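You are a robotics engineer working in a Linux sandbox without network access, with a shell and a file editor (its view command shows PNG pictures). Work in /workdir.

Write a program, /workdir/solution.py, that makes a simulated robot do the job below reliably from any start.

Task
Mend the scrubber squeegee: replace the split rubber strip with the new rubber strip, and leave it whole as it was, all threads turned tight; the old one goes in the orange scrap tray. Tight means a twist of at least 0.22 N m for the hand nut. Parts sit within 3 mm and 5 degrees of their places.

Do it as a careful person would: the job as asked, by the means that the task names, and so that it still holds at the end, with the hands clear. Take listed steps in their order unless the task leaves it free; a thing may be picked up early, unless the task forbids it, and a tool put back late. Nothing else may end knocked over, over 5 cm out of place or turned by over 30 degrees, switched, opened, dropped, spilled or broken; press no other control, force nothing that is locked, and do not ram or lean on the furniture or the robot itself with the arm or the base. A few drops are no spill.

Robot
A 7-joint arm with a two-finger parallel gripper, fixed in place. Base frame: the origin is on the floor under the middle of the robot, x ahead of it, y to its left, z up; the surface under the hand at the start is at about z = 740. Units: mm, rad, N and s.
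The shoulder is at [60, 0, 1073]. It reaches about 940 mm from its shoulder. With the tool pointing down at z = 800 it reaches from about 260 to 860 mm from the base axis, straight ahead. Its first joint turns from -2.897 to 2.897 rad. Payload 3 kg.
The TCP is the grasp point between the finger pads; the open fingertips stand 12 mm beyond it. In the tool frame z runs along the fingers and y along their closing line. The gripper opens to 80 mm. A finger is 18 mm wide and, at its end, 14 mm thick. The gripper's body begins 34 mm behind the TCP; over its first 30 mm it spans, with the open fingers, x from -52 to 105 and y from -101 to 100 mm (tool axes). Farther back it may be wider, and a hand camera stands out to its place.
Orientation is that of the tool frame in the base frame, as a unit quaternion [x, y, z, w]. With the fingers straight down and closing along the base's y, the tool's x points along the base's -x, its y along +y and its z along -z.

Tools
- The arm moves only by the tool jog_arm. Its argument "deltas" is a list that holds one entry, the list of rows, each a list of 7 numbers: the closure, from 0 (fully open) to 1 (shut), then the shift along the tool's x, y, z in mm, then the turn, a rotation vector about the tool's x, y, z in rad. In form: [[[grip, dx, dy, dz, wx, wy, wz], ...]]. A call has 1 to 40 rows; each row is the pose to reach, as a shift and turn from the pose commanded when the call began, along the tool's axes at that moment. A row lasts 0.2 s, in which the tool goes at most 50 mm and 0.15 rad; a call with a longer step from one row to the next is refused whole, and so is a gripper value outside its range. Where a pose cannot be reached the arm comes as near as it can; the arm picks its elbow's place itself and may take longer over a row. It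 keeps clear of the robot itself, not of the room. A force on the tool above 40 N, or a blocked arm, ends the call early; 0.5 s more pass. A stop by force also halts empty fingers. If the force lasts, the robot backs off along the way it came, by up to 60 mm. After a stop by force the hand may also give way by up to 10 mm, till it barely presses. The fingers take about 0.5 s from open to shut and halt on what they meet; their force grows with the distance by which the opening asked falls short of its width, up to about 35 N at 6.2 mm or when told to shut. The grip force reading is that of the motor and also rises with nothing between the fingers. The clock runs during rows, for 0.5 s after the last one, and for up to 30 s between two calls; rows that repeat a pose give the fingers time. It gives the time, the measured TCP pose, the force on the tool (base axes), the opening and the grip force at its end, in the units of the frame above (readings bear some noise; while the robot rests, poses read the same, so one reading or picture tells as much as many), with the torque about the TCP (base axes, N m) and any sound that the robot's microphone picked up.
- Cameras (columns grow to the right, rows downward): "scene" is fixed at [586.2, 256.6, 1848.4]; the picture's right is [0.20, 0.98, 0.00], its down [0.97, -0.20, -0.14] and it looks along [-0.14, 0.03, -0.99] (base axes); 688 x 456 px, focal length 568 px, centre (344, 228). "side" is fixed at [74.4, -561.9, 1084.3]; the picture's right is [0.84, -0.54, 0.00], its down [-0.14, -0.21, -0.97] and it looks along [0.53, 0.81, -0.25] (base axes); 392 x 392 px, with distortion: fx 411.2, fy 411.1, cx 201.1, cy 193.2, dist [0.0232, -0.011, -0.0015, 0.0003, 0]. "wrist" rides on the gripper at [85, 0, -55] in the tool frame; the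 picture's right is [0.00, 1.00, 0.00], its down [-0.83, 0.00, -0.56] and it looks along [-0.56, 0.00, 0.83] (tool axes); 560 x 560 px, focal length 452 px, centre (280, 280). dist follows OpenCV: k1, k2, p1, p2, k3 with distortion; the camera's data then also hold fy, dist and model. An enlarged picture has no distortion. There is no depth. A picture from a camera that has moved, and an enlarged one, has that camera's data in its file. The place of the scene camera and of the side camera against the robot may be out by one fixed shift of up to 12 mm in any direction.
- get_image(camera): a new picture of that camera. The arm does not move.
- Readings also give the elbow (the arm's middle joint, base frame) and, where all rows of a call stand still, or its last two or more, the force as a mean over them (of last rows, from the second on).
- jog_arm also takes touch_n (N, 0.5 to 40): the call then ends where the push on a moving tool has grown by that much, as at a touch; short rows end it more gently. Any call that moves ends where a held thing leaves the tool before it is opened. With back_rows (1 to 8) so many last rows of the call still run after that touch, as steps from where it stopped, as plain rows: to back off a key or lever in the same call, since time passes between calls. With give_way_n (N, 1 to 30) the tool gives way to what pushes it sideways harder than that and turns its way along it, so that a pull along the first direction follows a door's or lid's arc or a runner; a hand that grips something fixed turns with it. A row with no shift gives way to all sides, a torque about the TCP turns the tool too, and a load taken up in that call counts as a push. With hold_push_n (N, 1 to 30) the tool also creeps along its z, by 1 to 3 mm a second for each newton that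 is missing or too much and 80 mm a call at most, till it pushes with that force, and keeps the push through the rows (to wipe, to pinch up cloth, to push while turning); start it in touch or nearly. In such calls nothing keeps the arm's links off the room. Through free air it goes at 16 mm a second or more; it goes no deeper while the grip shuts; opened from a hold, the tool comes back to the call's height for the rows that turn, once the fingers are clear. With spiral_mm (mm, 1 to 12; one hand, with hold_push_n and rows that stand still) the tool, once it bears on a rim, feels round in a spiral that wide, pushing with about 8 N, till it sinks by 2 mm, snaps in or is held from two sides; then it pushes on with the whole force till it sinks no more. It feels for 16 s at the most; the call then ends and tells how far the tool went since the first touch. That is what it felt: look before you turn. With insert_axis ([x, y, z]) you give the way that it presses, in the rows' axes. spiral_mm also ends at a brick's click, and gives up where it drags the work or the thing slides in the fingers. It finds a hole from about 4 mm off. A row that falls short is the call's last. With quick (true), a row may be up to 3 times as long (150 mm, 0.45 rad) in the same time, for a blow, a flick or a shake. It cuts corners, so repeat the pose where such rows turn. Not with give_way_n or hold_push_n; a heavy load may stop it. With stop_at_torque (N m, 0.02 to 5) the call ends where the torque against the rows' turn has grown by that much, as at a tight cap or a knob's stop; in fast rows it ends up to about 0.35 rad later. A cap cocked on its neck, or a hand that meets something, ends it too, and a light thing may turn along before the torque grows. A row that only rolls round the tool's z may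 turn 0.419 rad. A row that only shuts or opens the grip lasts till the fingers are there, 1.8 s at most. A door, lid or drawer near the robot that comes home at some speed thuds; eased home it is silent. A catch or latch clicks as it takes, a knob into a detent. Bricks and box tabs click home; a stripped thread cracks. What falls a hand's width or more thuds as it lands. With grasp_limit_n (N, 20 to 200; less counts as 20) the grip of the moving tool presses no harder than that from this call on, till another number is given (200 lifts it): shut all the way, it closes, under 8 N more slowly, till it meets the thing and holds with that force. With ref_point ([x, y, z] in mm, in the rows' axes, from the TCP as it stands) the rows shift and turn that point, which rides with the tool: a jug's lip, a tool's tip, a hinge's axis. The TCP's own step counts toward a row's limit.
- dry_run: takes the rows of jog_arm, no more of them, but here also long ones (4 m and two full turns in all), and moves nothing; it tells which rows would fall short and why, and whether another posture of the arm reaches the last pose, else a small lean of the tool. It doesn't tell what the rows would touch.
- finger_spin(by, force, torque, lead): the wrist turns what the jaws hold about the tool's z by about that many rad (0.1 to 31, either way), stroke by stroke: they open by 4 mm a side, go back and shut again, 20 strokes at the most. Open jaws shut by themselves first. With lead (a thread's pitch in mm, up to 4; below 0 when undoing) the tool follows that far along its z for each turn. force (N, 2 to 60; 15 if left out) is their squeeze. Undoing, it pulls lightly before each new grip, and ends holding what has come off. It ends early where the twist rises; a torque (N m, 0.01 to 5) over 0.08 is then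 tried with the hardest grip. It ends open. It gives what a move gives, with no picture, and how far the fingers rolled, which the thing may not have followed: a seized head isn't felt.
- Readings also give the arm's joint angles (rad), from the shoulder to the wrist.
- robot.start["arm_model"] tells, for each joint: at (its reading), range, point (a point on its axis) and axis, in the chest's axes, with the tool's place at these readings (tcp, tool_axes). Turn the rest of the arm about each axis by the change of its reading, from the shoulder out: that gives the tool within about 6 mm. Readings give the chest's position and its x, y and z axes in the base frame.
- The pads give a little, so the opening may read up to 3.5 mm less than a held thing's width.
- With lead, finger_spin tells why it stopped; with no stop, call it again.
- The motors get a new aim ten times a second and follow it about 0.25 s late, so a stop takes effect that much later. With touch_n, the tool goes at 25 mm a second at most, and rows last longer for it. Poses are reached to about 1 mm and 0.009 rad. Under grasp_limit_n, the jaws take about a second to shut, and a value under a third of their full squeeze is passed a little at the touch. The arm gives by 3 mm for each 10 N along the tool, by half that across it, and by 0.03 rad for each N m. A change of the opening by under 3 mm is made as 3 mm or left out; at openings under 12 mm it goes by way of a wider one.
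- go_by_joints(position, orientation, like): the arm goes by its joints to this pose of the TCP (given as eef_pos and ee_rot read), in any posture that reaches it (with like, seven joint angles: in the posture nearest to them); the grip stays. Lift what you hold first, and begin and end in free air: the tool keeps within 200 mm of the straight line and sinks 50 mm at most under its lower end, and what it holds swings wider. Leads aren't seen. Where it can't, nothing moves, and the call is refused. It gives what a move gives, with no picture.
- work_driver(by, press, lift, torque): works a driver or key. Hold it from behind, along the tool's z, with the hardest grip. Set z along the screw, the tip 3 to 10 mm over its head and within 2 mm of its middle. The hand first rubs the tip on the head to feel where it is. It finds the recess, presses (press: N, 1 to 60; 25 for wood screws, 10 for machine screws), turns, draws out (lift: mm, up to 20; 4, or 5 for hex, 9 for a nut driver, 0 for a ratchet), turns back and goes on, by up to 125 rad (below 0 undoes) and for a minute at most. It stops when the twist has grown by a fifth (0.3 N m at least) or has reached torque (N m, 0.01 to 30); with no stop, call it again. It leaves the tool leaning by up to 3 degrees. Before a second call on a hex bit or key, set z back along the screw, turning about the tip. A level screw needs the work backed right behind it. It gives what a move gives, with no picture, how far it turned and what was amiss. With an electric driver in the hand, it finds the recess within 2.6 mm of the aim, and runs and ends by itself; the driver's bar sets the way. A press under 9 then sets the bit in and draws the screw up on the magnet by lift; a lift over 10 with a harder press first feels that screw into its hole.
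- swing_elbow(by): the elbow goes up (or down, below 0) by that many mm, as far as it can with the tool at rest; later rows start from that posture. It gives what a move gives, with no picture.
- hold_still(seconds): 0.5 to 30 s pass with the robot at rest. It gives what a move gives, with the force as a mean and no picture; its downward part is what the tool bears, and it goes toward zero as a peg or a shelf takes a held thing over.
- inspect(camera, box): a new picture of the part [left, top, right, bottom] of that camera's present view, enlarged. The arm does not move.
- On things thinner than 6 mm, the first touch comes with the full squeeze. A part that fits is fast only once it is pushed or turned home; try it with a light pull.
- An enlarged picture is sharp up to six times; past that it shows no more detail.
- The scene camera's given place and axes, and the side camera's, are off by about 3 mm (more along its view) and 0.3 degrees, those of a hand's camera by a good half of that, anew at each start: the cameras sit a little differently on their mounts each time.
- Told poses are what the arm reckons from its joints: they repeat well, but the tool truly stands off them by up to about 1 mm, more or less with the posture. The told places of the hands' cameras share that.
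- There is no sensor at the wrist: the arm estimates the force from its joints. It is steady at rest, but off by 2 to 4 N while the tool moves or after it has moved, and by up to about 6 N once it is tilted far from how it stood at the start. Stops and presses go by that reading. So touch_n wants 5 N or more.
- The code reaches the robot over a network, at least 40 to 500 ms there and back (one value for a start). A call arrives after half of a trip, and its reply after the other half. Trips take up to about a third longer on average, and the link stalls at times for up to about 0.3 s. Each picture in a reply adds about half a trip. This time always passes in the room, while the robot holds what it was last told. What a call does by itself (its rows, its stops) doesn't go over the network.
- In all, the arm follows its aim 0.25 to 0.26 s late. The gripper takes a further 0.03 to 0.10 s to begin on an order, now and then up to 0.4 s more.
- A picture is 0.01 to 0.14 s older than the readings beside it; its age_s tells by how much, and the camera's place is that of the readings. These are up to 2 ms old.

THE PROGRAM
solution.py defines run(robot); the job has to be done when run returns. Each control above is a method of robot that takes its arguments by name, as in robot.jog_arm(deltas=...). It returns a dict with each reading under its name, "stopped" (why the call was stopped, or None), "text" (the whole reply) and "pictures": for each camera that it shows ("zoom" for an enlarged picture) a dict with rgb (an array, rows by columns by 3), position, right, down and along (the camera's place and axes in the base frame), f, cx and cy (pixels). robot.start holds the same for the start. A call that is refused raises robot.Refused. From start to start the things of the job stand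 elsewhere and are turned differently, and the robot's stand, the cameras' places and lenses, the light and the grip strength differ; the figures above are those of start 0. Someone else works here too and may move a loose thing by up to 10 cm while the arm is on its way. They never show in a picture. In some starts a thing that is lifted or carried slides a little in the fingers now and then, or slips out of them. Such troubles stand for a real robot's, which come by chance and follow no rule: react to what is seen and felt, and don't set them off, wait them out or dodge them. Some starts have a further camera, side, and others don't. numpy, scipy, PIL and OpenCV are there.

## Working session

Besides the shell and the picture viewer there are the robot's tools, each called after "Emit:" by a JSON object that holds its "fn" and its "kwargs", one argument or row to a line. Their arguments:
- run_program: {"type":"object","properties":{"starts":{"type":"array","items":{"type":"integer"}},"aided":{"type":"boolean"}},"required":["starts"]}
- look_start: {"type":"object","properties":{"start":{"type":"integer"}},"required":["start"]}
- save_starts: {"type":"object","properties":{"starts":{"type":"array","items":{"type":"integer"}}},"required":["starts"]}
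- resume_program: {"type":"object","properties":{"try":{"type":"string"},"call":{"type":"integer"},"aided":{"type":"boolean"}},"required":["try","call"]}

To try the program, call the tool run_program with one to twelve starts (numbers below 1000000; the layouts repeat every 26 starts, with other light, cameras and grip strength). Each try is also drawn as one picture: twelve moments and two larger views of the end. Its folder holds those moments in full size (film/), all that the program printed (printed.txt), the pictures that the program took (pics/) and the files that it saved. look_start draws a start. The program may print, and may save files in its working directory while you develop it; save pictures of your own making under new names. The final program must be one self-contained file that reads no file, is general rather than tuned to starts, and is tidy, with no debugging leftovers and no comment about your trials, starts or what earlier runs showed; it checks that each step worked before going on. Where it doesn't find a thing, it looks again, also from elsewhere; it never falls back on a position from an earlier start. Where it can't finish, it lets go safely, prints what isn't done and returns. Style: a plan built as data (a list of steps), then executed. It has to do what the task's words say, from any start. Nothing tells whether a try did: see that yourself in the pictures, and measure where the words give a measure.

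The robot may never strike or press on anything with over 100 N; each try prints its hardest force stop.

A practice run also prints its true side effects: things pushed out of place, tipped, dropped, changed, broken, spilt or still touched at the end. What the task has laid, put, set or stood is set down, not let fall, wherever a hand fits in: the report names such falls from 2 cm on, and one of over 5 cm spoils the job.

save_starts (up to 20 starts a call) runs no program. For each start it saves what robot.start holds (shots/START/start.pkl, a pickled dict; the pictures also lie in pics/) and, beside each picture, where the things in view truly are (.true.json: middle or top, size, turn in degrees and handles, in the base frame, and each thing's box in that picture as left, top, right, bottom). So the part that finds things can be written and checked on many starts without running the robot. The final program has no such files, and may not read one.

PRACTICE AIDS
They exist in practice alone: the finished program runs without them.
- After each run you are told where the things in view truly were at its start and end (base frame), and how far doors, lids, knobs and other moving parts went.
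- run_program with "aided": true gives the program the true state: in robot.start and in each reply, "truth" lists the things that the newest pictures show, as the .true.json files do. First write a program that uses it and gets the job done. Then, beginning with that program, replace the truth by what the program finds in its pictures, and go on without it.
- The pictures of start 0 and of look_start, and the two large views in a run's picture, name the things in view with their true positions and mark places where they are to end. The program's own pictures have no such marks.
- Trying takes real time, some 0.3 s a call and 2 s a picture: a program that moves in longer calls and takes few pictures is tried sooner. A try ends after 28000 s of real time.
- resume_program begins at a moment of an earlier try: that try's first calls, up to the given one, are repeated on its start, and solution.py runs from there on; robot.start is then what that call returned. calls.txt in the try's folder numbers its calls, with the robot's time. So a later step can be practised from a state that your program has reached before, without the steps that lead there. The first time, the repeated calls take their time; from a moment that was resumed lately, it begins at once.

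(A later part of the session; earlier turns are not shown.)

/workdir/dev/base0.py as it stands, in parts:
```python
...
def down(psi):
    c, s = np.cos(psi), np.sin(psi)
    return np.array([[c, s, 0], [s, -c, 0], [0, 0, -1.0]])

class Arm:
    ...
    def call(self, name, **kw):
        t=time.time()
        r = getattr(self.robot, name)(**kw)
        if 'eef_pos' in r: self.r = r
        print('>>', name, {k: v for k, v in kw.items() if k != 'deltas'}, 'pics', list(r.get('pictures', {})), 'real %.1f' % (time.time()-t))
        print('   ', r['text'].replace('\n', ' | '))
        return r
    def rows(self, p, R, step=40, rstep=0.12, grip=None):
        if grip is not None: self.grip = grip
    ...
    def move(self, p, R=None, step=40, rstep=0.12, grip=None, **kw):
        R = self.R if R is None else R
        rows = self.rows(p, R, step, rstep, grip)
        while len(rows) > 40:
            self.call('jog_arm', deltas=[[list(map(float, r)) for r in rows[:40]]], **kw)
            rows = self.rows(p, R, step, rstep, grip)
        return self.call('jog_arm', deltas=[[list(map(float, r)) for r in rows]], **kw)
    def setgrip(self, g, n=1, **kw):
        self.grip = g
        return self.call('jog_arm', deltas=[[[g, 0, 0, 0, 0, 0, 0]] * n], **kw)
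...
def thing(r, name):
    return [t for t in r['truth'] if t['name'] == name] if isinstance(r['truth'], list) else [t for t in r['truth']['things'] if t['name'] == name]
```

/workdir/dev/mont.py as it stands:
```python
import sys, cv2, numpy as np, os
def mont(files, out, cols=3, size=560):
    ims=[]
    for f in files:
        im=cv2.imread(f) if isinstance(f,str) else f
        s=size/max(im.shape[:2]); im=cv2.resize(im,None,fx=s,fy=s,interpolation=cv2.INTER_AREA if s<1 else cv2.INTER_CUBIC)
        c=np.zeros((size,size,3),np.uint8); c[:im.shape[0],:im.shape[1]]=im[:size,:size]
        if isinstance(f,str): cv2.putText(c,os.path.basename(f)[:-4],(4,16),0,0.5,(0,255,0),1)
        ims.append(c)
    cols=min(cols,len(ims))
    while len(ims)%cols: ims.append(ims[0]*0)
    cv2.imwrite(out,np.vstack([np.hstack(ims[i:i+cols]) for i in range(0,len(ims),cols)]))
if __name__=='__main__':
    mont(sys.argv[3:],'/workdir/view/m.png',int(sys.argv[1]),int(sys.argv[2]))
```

View /workdir/view/m.png

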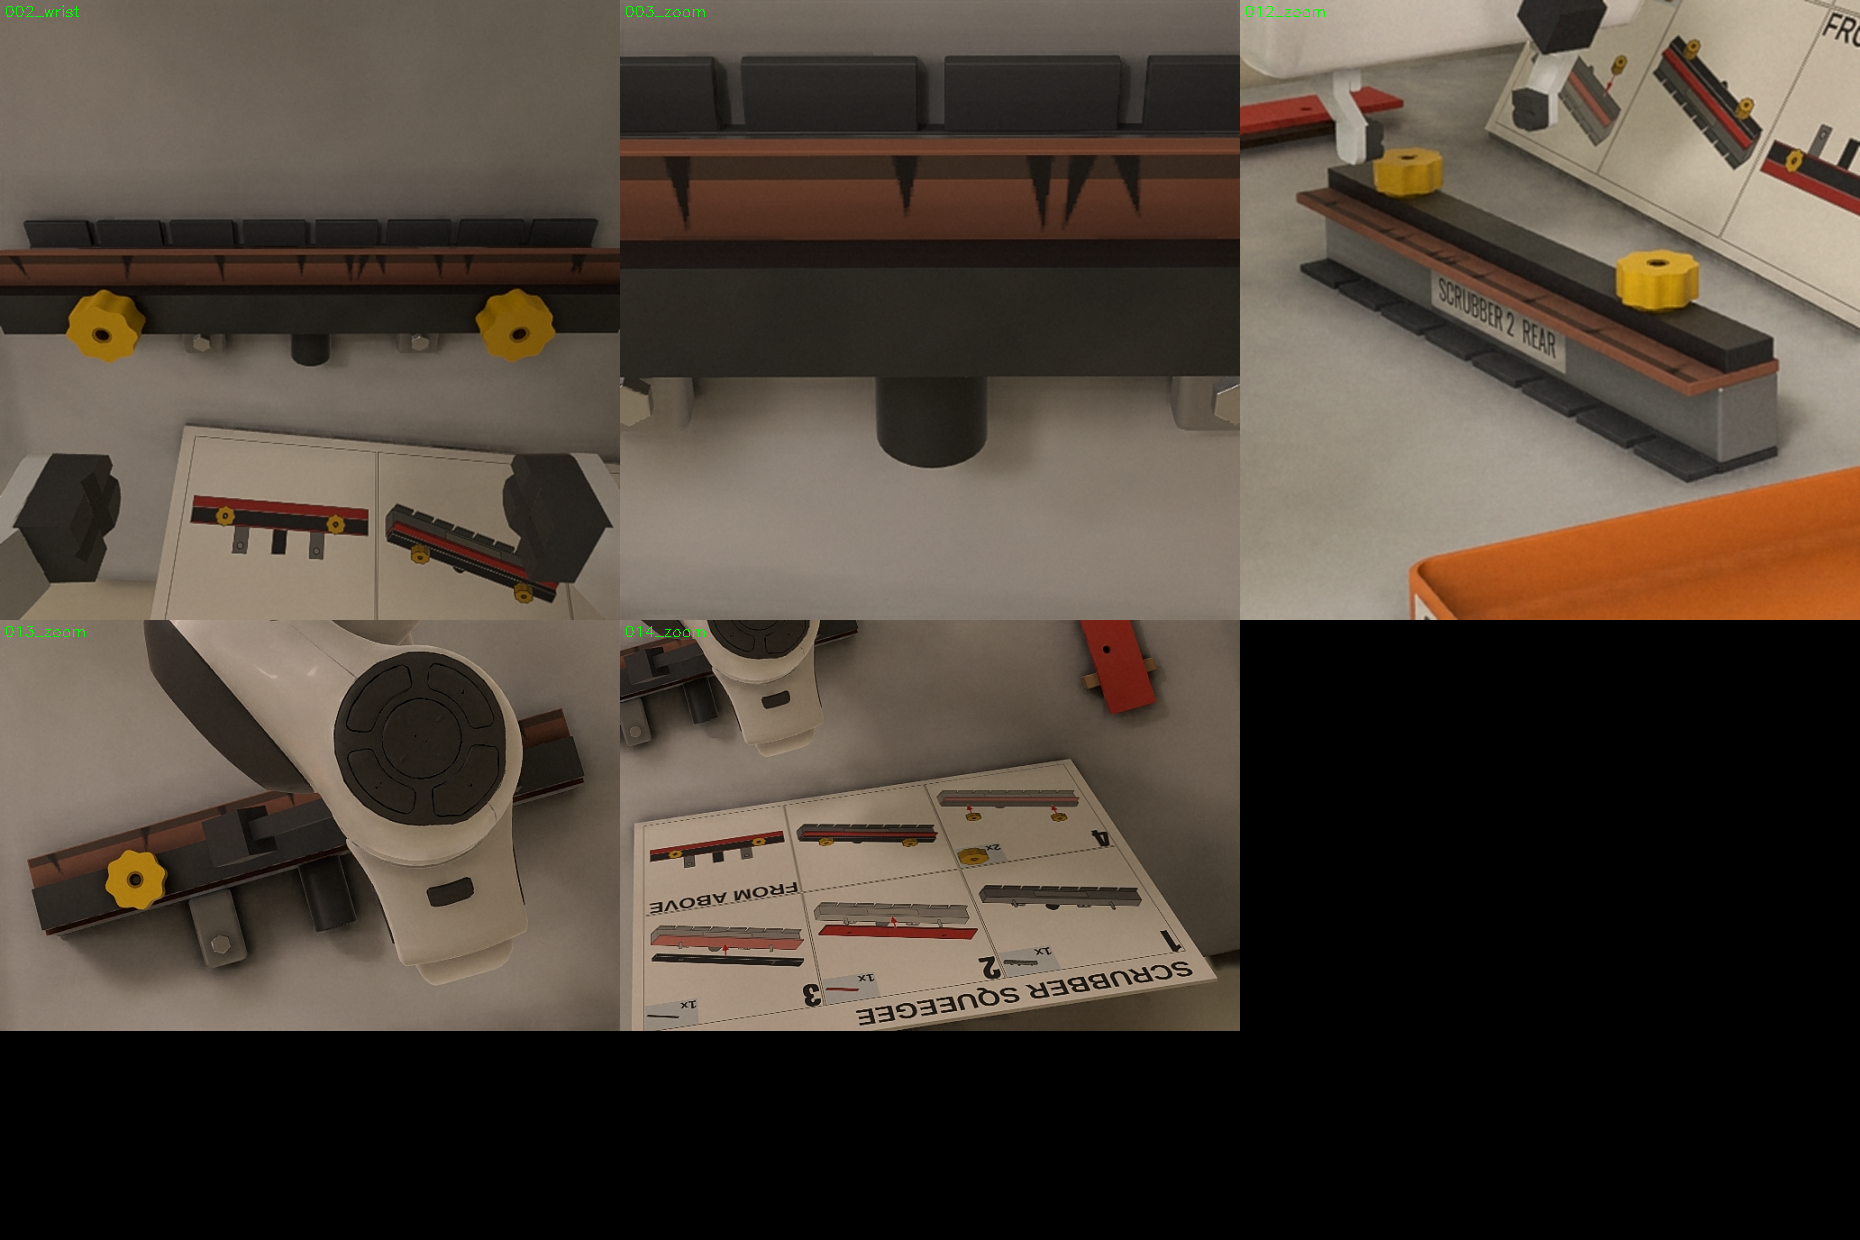

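Emit:
{"fn": "run_program", "kwargs": {
  "starts": [0],
  "aided": true
}}

```text
start 0: the program ran to its end; ended at 27 s after 21 calls; force stops 0; side effects: none; picture: runs/004_start0/film.png
truly, at the start (base frame, mm): scrubber squeegee middle [533.0, 234.0, 771.0], turned -86.0 degrees; new rubber strip middle [486.0, 626.0, 756.0], turned -177.0 degrees; clamp bar middle [519.0, 233.0, 786.0], turned -86.0 degrees; hand nut middle [512.0, 332.0, 799.0], turned -86.0 degrees; hand nut middle [526.0, 133.0, 799.0], turned -86.0 degrees; split rubber strip middle [511.0, 232.0, 778.0], turned -86.0 degrees; orange scrap tray top [524.0, -58.0, 744.0], turned -96.0 degrees
truly, at the end (base frame, mm): scrubber squeegee middle [533.0, 234.0, 771.0], turned -86.0 degrees; new rubber strip middle [486.0, 626.0, 756.0], turned -177.0 degrees; clamp bar middle [519.0, 233.0, 786.0], turned -86.0 degrees; hand nut middle [512.0, 332.0, 799.0], turned -86.0 degrees; hand nut middle [526.0, 133.0, 799.0], turned -86.0 degrees; split rubber strip middle [511.0, 232.0, 778.0], turned -86.0 degrees; orange scrap tray top [524.0, -58.0, 744.0], turned -96.0 degrees; strip rest middle [486.0, 626.0, 747.0], turned -177.0 degrees; squeegee leaflet middle [763.0, 353.0, 873.0], turned -94.0 degrees
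ool's z of: [3.84, -3.316] | chest position: [-0.1, -0.1, 1073.0] | chest axes: [[1.0, 0.0, 0.0], [0.0, 1.0, 0.0001], [0.0, -0.0001, 1.0]]
>> get_image {'camera': 'wrist'} pics ['wrist'] real 0.3
    taken
>> jog_arm {} pics [] real 0.3
    clock: 17.6 | eef_pos: [515.3, 292.7, 916.7] | ee_rot: [0.733, -0.681, -0.003, -0.002] | contact_force: [-1.5, 0.7, -0.2] | ft_torque: [0.02, -0.33, -0.03] | grip_width: 80.0 | grasp_force: 0.1 | joint angles: [0.428, 0.202, 0.143, 2.25, -0.035, 0.689, -1.051] | elbow: [185.9, 70.0, 1365.8] | joints allow a turn about the tool's z of: [3.142, -2.618] | chest position: [0.0, 0.0, 1073.0] | chest axes: [[1.0, 0.0, -0.0001], [0.0, 1.0, 0.0], [0.0001, 0.0, 1.0]]
>> jog_arm {} pics [] real 0.7
    clock: 21.4 | eef_pos: [486.6, 626.7, 936.1] | ee_rot: [-0.024, 1.0, -0.002, -0.003] | contact_force: [-1.5, -0.5, 0.4] | ft_torque: [0.03, -0.22, -0.12] | grip_width: 80.0 | grasp_force: 0.1 | joint angles: [0.984, 0.82, -0.017, 1.178, 0.016, 1.147, 0.916] | elbow: [220.1, 239.0, 1228.0] | joints allow a turn about the tool's z of: [1.222, -4.887] | chest position: [-0.1, 0.0, 1073.0] | chest axes: [[1.0, 0.0001, 0.0], [-0.0001, 1.0, 0.0], [0.0, 0.0, 1.0]]
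>> get_image {'camera': 'wrist'} pics ['wrist'] real 0.4
    taken
>> jog_arm {} pics [] real 0.4
    clock: 23.8 | eef_pos: [427.2, 622.8, 815.0] | ee_rot: [-0.025, 1.0, -0.001, 0.003] | contact_force: [-0.5, -0.3, 0.5] | ft_torque: [0.02, -0.02, -0.13] | grip_width: 80.0 | grasp_force: 0.0 | joint angles: [1.045, 0.86, -0.007, 1.44, 0.0, 0.84, 0.99] | elbow: [208.0, 254.1, 1215.7] | joints allow a turn about the tool's z of: [1.396, -5.061] | chest position: [-0.1, 0.0, 1073.0] | chest axes: [[1.0, 0.0001, 0.0], [-0.0001, 1.0, 0.0], [0.0, 0.0, 1.0]]
>> get_image {'camera': 'wrist'} pics ['wrist'] real 0.4
    taken
>> jog_arm {} pics [] real 0.5
    clock: 26.4 | eef_pos: [564.6, 629.0, 815.6] | ee_rot: [-0.026, 1.0, 0.003, 0.0] | contact_force: [-1.0, -0.6, 0.4] | ft_torque: [0.01, -0.1, 0.08] | grip_width: 80.0 | grasp_force: 0.0 | joint angles: [0.895, 1.377, -0.005, 0.482, 0.009, 1.278, 0.84] | elbow: [263.9, 254.0, 1052.9] | out of reach, approached as far as the arm can: row 5 (row 5: the arm is stretched; short by 36.0 mm and 0.0 rad) | joints allow a turn about the tool's z of: [1.222, -4.538] | chest position: [-0.1, 0.0, 1073.0] | chest axes: [[1.0, -0.0001, 0.0], [0.0001, 1.0, 0.0], [0.0, 0.0, 1.0]]
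>> get_image {'camera': 'wrist'} pics ['wrist'] real 0.4
    taken
```

```bash
cd /workdir; ls runs/004_start0/pics/*wrist.png; python3 dev/mont.py 3 560 $(ls runs/004_start0/pics/*wrist.png | tail -9)
```

```text
runs/004_start0/pics/000_wrist.png
runs/004_start0/pics/002_wrist.png
runs/004_start0/pics/004_wrist.png
runs/004_start0/pics/007_wrist.png
runs/004_start0/pics/009_wrist.png
runs/004_start0/pics/012_wrist.png
runs/004_start0/pics/014_wrist.png
runs/004_start0/pics/016_wrist.png
runs/004_start0/pics/020_wrist.png
runs/004_start0/pics/023_wrist.png
runs/004_start0/pics/025_wrist.png
```

View /workdir/view/m.png

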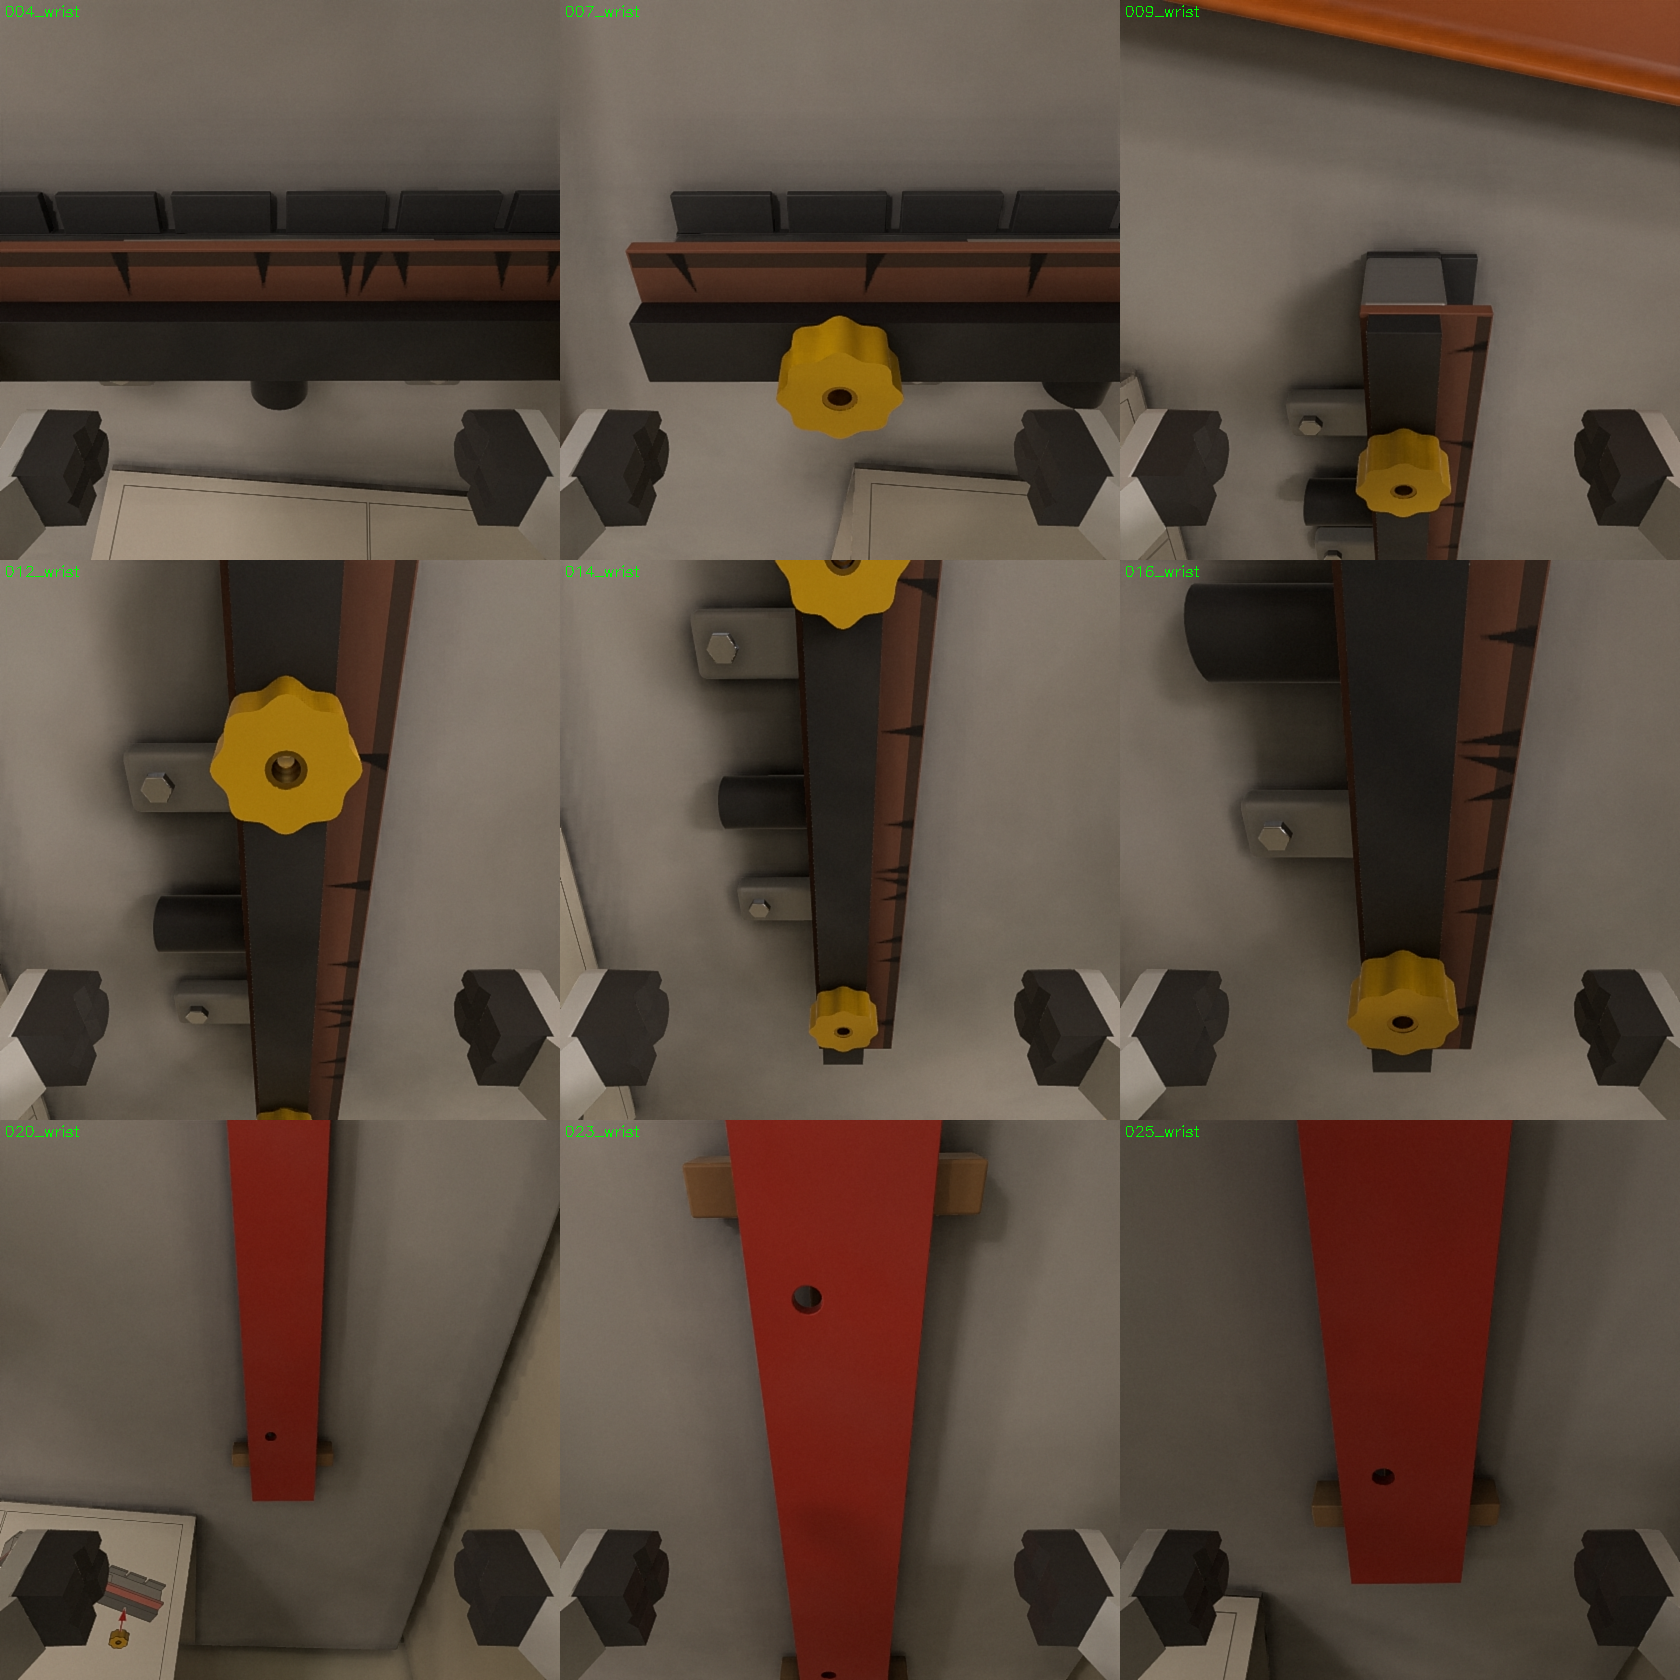

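```bash
cd /workdir; python3 - <<'EOF'
s=open('dev/base0.py').read()
s=s.replace("""        print('   ', r['text'].replace('\\n', ' | '))
""","""        if name not in ('get_image','inspect'):
            print('   ', ' | '.join(l for l in r['text'].split('\\n') if not l.startswith(('chest', 'elbow', 'joints allow'))))
            extra = {k: v for k, v in r.items() if k not in ('text','clock','eef_pos','ee_rot','contact_force','ft_torque','grip_width','grasp_force','joint angles','elbow',"joints allow a turn about the tool's z of",'chest position','chest axes','truth','pictures') and v is not None}
            if extra: print('    EXTRA', extra)
""")
s+='''
Z = np.array([0, 0, 1.0])
def tell(r, *names):
    for t in r['truth']:
        if not names or t['name'] in names: print('      T', t['name'], t.get('centre', t.get('top')), t['yaw'], t.get('tilt'), t.get('foot_top_z'))
'''
open('dev/base0.py','w').write(s)
EOF
cat > dev/exp2.py <<'EOF'
def run(robot):
    a = Arm(robot)
    sq = thing(robot.start, 'clamp bar')[0]
    c = np.array(sq['centre']); yaw = np.radians(sq['yaw'])
    u = np.array([np.cos(yaw), np.sin(yaw), 0]); v = np.array([-np.sin(yaw), np.cos(yaw), 0])
    nuts = [np.array(t['centre']) for t in thing(robot.start, 'hand nut')]
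    n = nuts[1].copy(); n[2] = 805.5
    R = down(yaw - np.pi / 2)
    a.move(n + 60 * Z, R)
    a.move(n, R, step=20, grip=0.3)
    a.move(n, R)
    a.call('get_image', camera='wrist')
    for k in range(4):
        r = a.call('finger_spin', by=-31, force=15, torque=0.6, lead=-1)
        r2 = a.call('get_image', camera='wrist'); tell(r2, 'hand nut', 'scrubber squeegee')
        if r['grip_width'] < 36: break
EOF
cat dev/base0.py dev/exp2.py > solution.py
```

```text
(no output)
```

Emit:
{"fn": "run_program", "kwargs": {
  "starts": [0],
  "aided": true
}}

```text
start 0: the program ran to its end; ended at 182 s after 10 calls; force stops 0; side effects: hand nut is still touched; picture: runs/005_start0/film.png
truly, at the start (base frame, mm): scrubber squeegee middle [533.0, 234.0, 771.0], turned -86.0 degrees; new rubber strip middle [486.0, 626.0, 756.0], turned -177.0 degrees; clamp bar middle [519.0, 233.0, 786.0], turned -86.0 degrees; hand nut middle [512.0, 332.0, 799.0], turned -86.0 degrees; hand nut middle [526.0, 133.0, 799.0], turned -86.0 degrees; split rubber strip middle [511.0, 232.0, 778.0], turned -86.0 degrees; orange scrap tray top [524.0, -58.0, 744.0], turned -96.0 degrees
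truly, at the end (base frame, mm): scrubber squeegee middle [531.0, 234.0, 771.0], turned -87.0 degrees; new rubber strip middle [486.0, 626.0, 756.0], turned -177.0 degrees; clamp bar middle [517.0, 233.0, 786.0], turned -87.0 degrees; hand nut middle [511.0, 333.0, 799.0], turned -87.0 degrees; hand nut middle [523.0, 133.0, 811.0], turned -23.0 degrees; split rubber strip middle [509.0, 232.0, 778.0], turned -87.0 degrees; orange scrap tray top [524.0, -58.0, 744.0], turned -96.0 degrees; scrap tray middle [524.0, -58.0, 755.0], turned -96.0 degrees; squeegee leaflet middle [763.0, 353.0, 873.0], turned -94.0 degrees
0.08] | grip_width: 56.1 | grasp_force: 0.1 | joint angles: [0.501, 0.349, -0.195, 2.436, 0.18, 0.367, 0.08]
>> get_image {'camera': 'wrist'} pics ['wrist'] real 0.4
>> finger_spin {'by': -31, 'force': 15, 'torque': 0.6, 'lead': -1} pics [] real 27.9
    clock: 72.2 | eef_pos: [523.2, 132.3, 808.9] | ee_rot: [0.846, 0.533, -0.008, -0.001] | contact_force: [-1.1, -0.9, 1.3] | mean force: [-1.15, -0.89, 1.39] | ft_torque: [0.09, -0.25, -0.17] | grip_width: 51.5 | grasp_force: 0.1 | joint angles: [-0.597, 0.496, 0.784, 2.391, -0.747, 0.524, -3.461] | fingers rolled: -16.755 | strokes: 6
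    EXTRA {'mean force': [-1.15, -0.89, 1.39], 'fingers rolled': -16.755, 'strokes': 6}
>> get_image {'camera': 'wrist'} pics ['wrist'] real 0.5
      T scrubber squeegee [531.0, 234.0, 771.0] -87.0 0 [740.0, 802.0]
      T hand nut [511.0, 333.0, 799.0] -87.0 0 [791.0, 808.0]
      T hand nut [524.0, 133.0, 802.0] 155.0 0 [794.0, 811.0]
>> finger_spin {'by': -31, 'force': 15, 'torque': 0.6, 'lead': -1} pics [] real 20.4
    clock: 135.1 | eef_pos: [522.6, 132.7, 811.5] | ee_rot: [0.846, 0.533, -0.006, 0.002] | contact_force: [-1.2, 0.1, 0.3] | mean force: [-1.24, 0.08, 0.31] | ft_torque: [0.11, -0.21, -0.25] | grip_width: 51.5 | grasp_force: 0.0 | joint angles: [-0.642, 0.508, 0.829, 2.393, -0.794, 0.541, -3.428] | fingers rolled: -12.566 | strokes: 5
    EXTRA {'mean force': [-1.24, 0.08, 0.31], 'fingers rolled': -12.566, 'strokes': 5}
>> get_image {'camera': 'wrist'} pics ['wrist'] real 0.5
      T scrubber squeegee [531.0, 234.0, 771.0] -87.0 0 [740.0, 802.0]
      T hand nut [511.0, 333.0, 799.0] -87.0 0 [791.0, 808.0]
      T hand nut [523.0, 133.0, 804.0] 156.0 0 [796.0, 813.0]
>> finger_spin {'by': -31, 'force': 15, 'torque': 0.6, 'lead': -1} pics [] real 15.5
    clock: 181.6 | eef_pos: [522.4, 133.1, 818.9] | ee_rot: [0.847, 0.531, -0.005, 0.008] | contact_force: [-0.4, -0.7, 0.1] | ft_torque: [0.15, -0.23, 0.04] | grip_width: 33.5 | grasp_force: 17.0 | joint angles: [-0.658, 0.489, 0.853, 2.398, -0.787, 0.552, -3.423] | fingers rolled: -9.425 | strokes: 4 | stopped: it has come off its thread and is still held
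    EXTRA {'stopped': 'it has come off its thread and is still held', 'fingers rolled': -9.425, 'strokes': 4}
>> get_image {'camera': 'wrist'} pics ['wrist'] real 0.5
      T scrubber squeegee [531.0, 234.0, 771.0] -87.0 0 [740.0, 802.0]
      T hand nut [511.0, 333.0, 799.0] -87.0 0 [791.0, 808.0]
      T hand nut [523.0, 133.0, 811.0] -23.0 1 [802.0, 819.0]
```

```bash
cd /workdir; cat runs/005_start0/printed.txt | cut -c1-600; python3 dev/mont.py 3 560 $(ls runs/005_start0/pics/*wrist.png | tail -5) runs/005_start0/film.png
```

```text
>> jog_arm {} pics [] real 0.4
    clock: 2.3 | eef_pos: [526.1, 132.7, 864.7] | ee_rot: [-0.035, 0.999, 0.0, -0.001] | contact_force: [-0.9, -1.0, 0.8] | ft_torque: [0.24, -0.24, -0.09] | grip_width: 80.0 | grasp_force: 0.2 | joint angles: [0.541, 0.192, -0.251, 2.452, 0.098, 0.508, 0.138]
>> jog_arm {} pics [] real 0.3
    clock: 3.7 | eef_pos: [526.2, 132.8, 806.1] | ee_rot: [-0.035, 0.999, -0.001, 0.001] | contact_force: [-0.5, -0.7, 1.4] | ft_torque: [0.08, -0.18, 0.12] | grip_width: 56.1 | grasp_force: 0.1 | joint angles: [0.501, 0.351, -0.195, 2.435, 0.182, 0.367, 0.079]
>> jog_arm {} pics [] real 0.2
    clock: 4.8 | eef_pos: [526.0, 132.7, 806.2] | ee_rot: [-0.035, 0.999, -0.001, 0.001] | contact_force: [-0.7, -0.6, 1.1] | ft_torque: [0.07, -0.19, 0.08] | grip_width: 56.1 | grasp_force: 0.1 | joint angles: [0.501, 0.349, -0.195, 2.436, 0.18, 0.367, 0.08]
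>> get_image {'camera': 'wrist'} pics ['wrist'] real 0.4
>> finger_spin {'by': -31, 'force': 15, 'torque': 0.6, 'lead': -1} pics [] real 27.9
    clock: 72.2 | eef_pos: [523.2, 132.3, 808.9] | ee_rot: [0.846, 0.533, -0.008, -0.001] | contact_force: [-1.1, -0.9, 1.3] | mean force: [-1.15, -0.89, 1.39] | ft_torque: [0.09, -0.25, -0.17] | grip_width: 51.5 | grasp_force: 0.1 | joint angles: [-0.597, 0.496, 0.784, 2.391, -0.747, 0.524, -3.461] | fingers rolled: -16.755 | strokes: 6
    EXTRA {'mean force': [-1.15, -0.89, 1.39], 'fingers rolled': -16.755, 'strokes': 6}
>> get_image {'camera': 'wrist'} pics ['wrist'] real 0.5
      T scrubber squeegee [531.0, 234.0, 771.0] -87.0 0 [740.0, 802.0]
      T hand nut [511.0, 333.0, 799.0] -87.0 0 [791.0, 808.0]
      T hand nut [524.0, 133.0, 802.0] 155.0 0 [794.0, 811.0]
>> finger_spin {'by': -31, 'force': 15, 'torque': 0.6, 'lead': -1} pics [] real 20.4
    clock: 135.1 | eef_pos: [522.6, 132.7, 811.5] | ee_rot: [0.846, 0.533, -0.006, 0.002] | contact_force: [-1.2, 0.1, 0.3] | mean force: [-1.24, 0.08, 0.31] | ft_torque: [0.11, -0.21, -0.25] | grip_width: 51.5 | grasp_force: 0.0 | joint angles: [-0.642, 0.508, 0.829, 2.393, -0.794, 0.541, -3.428] | fingers rolled: -12.566 | strokes: 5
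    EXTRA {'mean force': [-1.24, 0.08, 0.31], 'fingers rolled': -12.566, 'strokes': 5}
>> get_image {'camera': 'wrist'} pics ['wrist'] real 0.5
      T scrubber squeegee [531.0, 234.0, 771.0] -87.0 0 [740.0, 802.0]
      T hand nut [511.0, 333.0, 799.0] -87.0 0 [791.0, 808.0]
      T hand nut [523.0, 133.0, 804.0] 156.0 0 [796.0, 813.0]
>> finger_spin {'by': -31, 'force': 15, 'torque': 0.6, 'lead': -1} pics [] real 15.5
    clock: 181.6 | eef_pos: [522.4, 133.1, 818.9] | ee_rot: [0.847, 0.531, -0.005, 0.008] | contact_force: [-0.4, -0.7, 0.1] | ft_torque: [0.15, -0.23, 0.04] | grip_width: 33.5 | grasp_force: 17.0 | joint angles: [-0.658, 0.489, 0.853, 2.398, -0.787, 0.552, -3.423] | fingers rolled: -9.425 | strokes: 4 | stopped: it has come off its thread and is still held
    EXTRA {'stopped': 'it has come off its thread and is still held', 'fingers rolled': -9.425, 'strokes': 4}
>> get_image {'camera': 'wrist'} pics ['wrist'] real 0.5
      T scrubber squeegee [531.0, 234.0, 771.0] -87.0 0 [740.0, 802.0]
      T hand nut [511.0, 333.0, 799.0] -87.0 0 [791.0, 808.0]
      T hand nut [523.0, 133.0, 811.0] -23.0 1 [802.0, 819.0]
```

View /workdir/view/m.png

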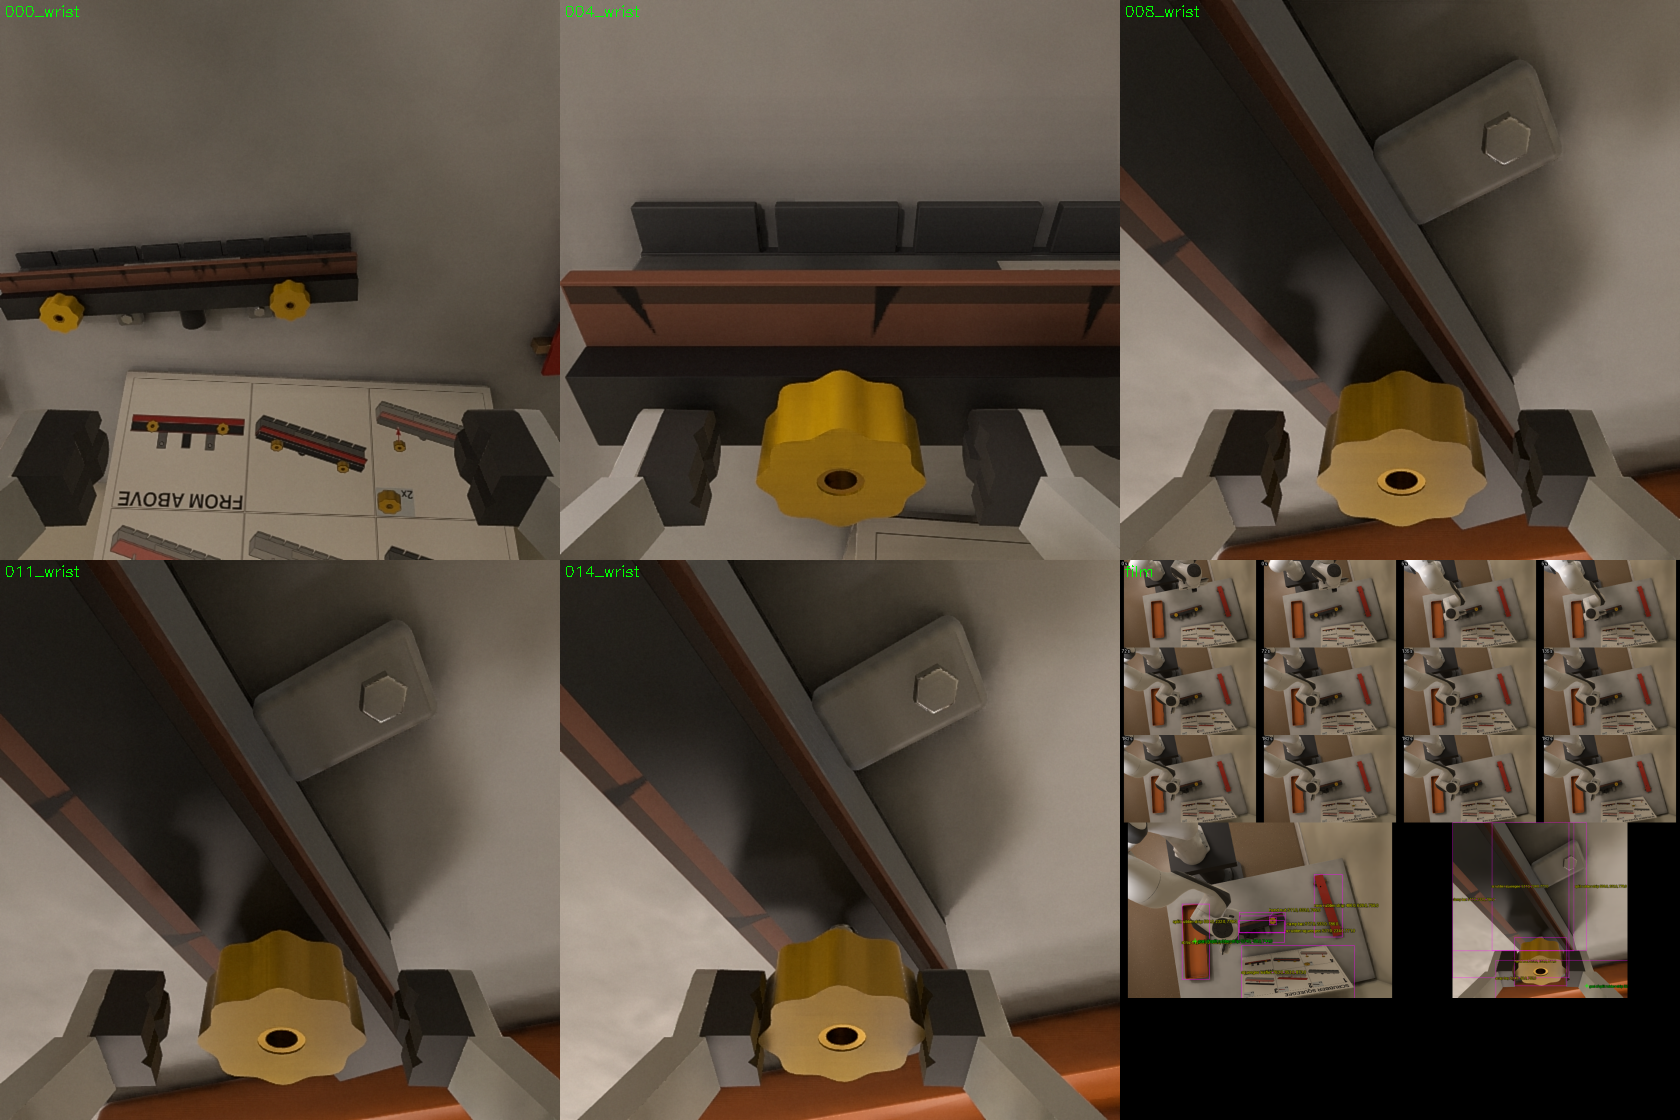

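```bash
cd /workdir; cat > dev/exp3.py <<'EOF'
def pic(a, *names):
    r = a.call('get_image', camera='wrist')
    if names: tell(r, *names)
    return r
def run(robot):
    a = Arm(robot); a.grip = 1.0
    c = np.array([517., 233, 786]); yaw = np.radians(-86.8)
    u = np.array([np.cos(yaw), np.sin(yaw), 0]); v = np.array([-np.sin(yaw), np.cos(yaw), 0])
    a.move(a.p + 40 * Z, step=10); pic(a, 'hand nut')
    R = down(yaw - np.pi / 2)
    a.move(a.p + 30 * Z, down(np.radians(110)))
    spot = c - 150 * v + 60 * u; spot[2] = 775
    a.move(spot + 80 * Z, R)
    a.move(spot, R)
    a.move(spot - 25 * Z, R, step=4, touch_n=6)
    a.setgrip(0.3); pic(a, 'hand nut')
    a.move(a.p + 110 * Z); pic(a, 'hand nut')
    n = np.array([511., 333, 805.5])
    a.move(n + 60 * Z, R); a.move(n, R, step=20); a.move(n, R)
    pic(a, 'hand nut')
    a.move(n, down(yaw - np.pi), rstep=0.4)
    g0 = 1 - 46 / 80
    for k in range(14):
        rows = [[1, 0, 0, 0, 0, 0, 0]] + [[1, 0, 0, 0, 0, 0, -np.pi * j / 8] for j in range(1, 9)]
        a.call('jog_arm', deltas=[rows])
        if k >= 10: pic(a, 'hand nut', 'scrubber squeegee')
        if k == 13: break
        rows = [[g0, 0, 0, 0, 0, 0, 0], [g0, 0, 0, -0.5, 0, 0, 0]] + [[g0, 0, 0, -0.5, 0, 0, np.pi * j / 8] for j in range(1, 9)]
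        a.call('jog_arm', deltas=[rows])
        if k < 10 and k % 3 == 0: pic(a, 'hand nut', 'scrubber squeegee')
    a.grip = 1.0
    a.move(a.p + 20 * Z, step=2, touch_n=8); pic(a, 'hand nut', 'scrubber squeegee')
EOF
cat dev/base0.py dev/exp3.py > solution.py; cat runs/005_start0/calls.txt
```

```text
1 2.3 s jog_arm
2 3.7 s jog_arm
3 4.8 s jog_arm
4 5.1 s get_image
5 72.2 s finger_spin
6 72.5 s get_image
7 135.1 s finger_spin
8 135.4 s get_image
9 181.6 s finger_spin
10 181.9 s get_image
```

Emit:
{"fn": "resume_program", "kwargs": {
  "try": "runs/005_start0",
  "call": 9,
  "aided": true
}}

```text
start 0: the program ran to its end; ended at 398 s after 160 calls; force stops 0; side effects: hand nut is still touched; picture: runs/006_start0/film.png
truly, at the start (base frame, mm): scrubber squeegee middle [533.0, 234.0, 771.0], turned -86.0 degrees; new rubber strip middle [486.0, 626.0, 756.0], turned -177.0 degrees; clamp bar middle [519.0, 233.0, 786.0], turned -86.0 degrees; hand nut middle [512.0, 332.0, 799.0], turned -86.0 degrees; hand nut middle [526.0, 133.0, 799.0], turned -86.0 degrees; split rubber strip middle [511.0, 232.0, 778.0], turned -86.0 degrees; orange scrap tray top [524.0, -58.0, 744.0], turned -96.0 degrees
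truly, at the end (base frame, mm): scrubber squeegee middle [531.0, 234.0, 771.0], turned -87.0 degrees; new rubber strip middle [486.0, 626.0, 756.0], turned -177.0 degrees; clamp bar middle [517.0, 233.0, 786.0], turned -87.0 degrees; hand nut middle [511.0, 333.0, 826.0], turned 112.0 degrees; hand nut middle [437.0, 131.0, 748.0], turned 145.0 degrees; split rubber strip middle [509.0, 233.0, 778.0], turned -87.0 degrees; orange scrap tray top [524.0, -58.0, 744.0], turned -96.0 degrees; squeegee leaflet middle [763.0, 353.0, 873.0], turned -94.0 degrees; strip rest middle [486.0, 626.0, 747.0], turned -177.0 degrees; scrap tray middle [524.0, -58.0, 755.0], turned -96.0 degrees
et_image {'camera': 'wrist'} pics ['wrist'] real 0.5
      T scrubber squeegee [530.0, 234.0, 771.0] -87.0 0 [740.0, 802.0]
      T hand nut [511.0, 333.0, 805.0] 112.0 0 [796.0, 813.0]
      T hand nut [437.0, 131.0, 748.0] 145.0 180 [740.0, 757.0]
>> jog_arm {} pics [] real 1.0
    clock: 384.9 | eef_pos: [510.3, 332.7, 810.9] | ee_rot: [0.82, -0.572, 0.002, 0.0] | contact_force: [-1.1, -1.2, 0.2] | ft_torque: [0.24, -0.11, -0.14] | grip_width: 46.2 | grasp_force: 0.2 | joint angles: [-0.604, 1.405, 1.374, 2.061, -1.518, 1.323, -0.49]
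>> jog_arm {} pics [] real 1.6
    clock: 387.8 | eef_pos: [510.7, 332.7, 811.3] | ee_rot: [0.568, 0.823, 0.0, 0.001] | contact_force: [-1.4, -0.5, 0.2] | ft_torque: [0.1, -0.28, -0.04] | grip_width: 33.2 | grasp_force: 35.2 | joint angles: [-0.611, 1.442, 1.391, 2.059, -1.541, 1.353, -3.643]
>> get_image {'camera': 'wrist'} pics ['wrist'] real 0.5
      T scrubber squeegee [530.0, 234.0, 771.0] -87.0 0 [740.0, 802.0]
      T hand nut [510.0, 333.0, 805.0] -67.0 0 [797.0, 814.0]
      T hand nut [437.0, 131.0, 748.0] 145.0 180 [740.0, 757.0]
>> jog_arm {} pics [] real 0.8
    clock: 391.3 | eef_pos: [510.4, 332.6, 811.3] | ee_rot: [0.821, -0.571, 0.002, 0.002] | contact_force: [-0.7, 0.1, 0.2] | ft_torque: [0.07, -0.2, -0.14] | grip_width: 46.2 | grasp_force: 0.0 | joint angles: [-0.602, 1.405, 1.374, 2.058, -1.513, 1.325, -0.492]
>> jog_arm {} pics [] real 1.4
    clock: 394.1 | eef_pos: [510.6, 332.6, 811.3] | ee_rot: [0.569, 0.823, -0.002, 0.002] | contact_force: [-1.9, -0.2, 0.7] | ft_torque: [0.18, -0.33, -0.03] | grip_width: 33.2 | grasp_force: 34.7 | joint angles: [-0.609, 1.44, 1.391, 2.058, -1.539, 1.356, -3.641]
>> get_image {'camera': 'wrist'} pics ['wrist'] real 0.5
      T scrubber squeegee [531.0, 234.0, 771.0] -87.0 0 [740.0, 802.0]
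      T hand nut [510.0, 333.0, 806.0] 112.0 1 [797.0, 814.0]
      T hand nut [437.0, 131.0, 748.0] 145.0 180 [740.0, 757.0]
>> jog_arm {'touch_n': 8} pics [] real 1.2
    clock: 397.7 | eef_pos: [510.7, 333.0, 831.3] | ee_rot: [0.569, 0.822, -0.002, 0.002] | contact_force: [-1.4, -0.4, -1.1] | ft_torque: [0.0, -0.09, 0.12] | grip_width: 33.2 | grasp_force: 34.9 | joint angles: [-0.616, 1.414, 1.424, 2.065, -1.503, 1.374, -3.643]
>> get_image {'camera': 'wrist'} pics ['wrist'] real 0.5
      T scrubber squeegee [531.0, 234.0, 771.0] -87.0 0 [740.0, 802.0]
      T hand nut [511.0, 333.0, 826.0] 112.0 1 [817.0, 834.0]
      T hand nut [437.0, 131.0, 748.0] 145.0 180 [740.0, 757.0]
```

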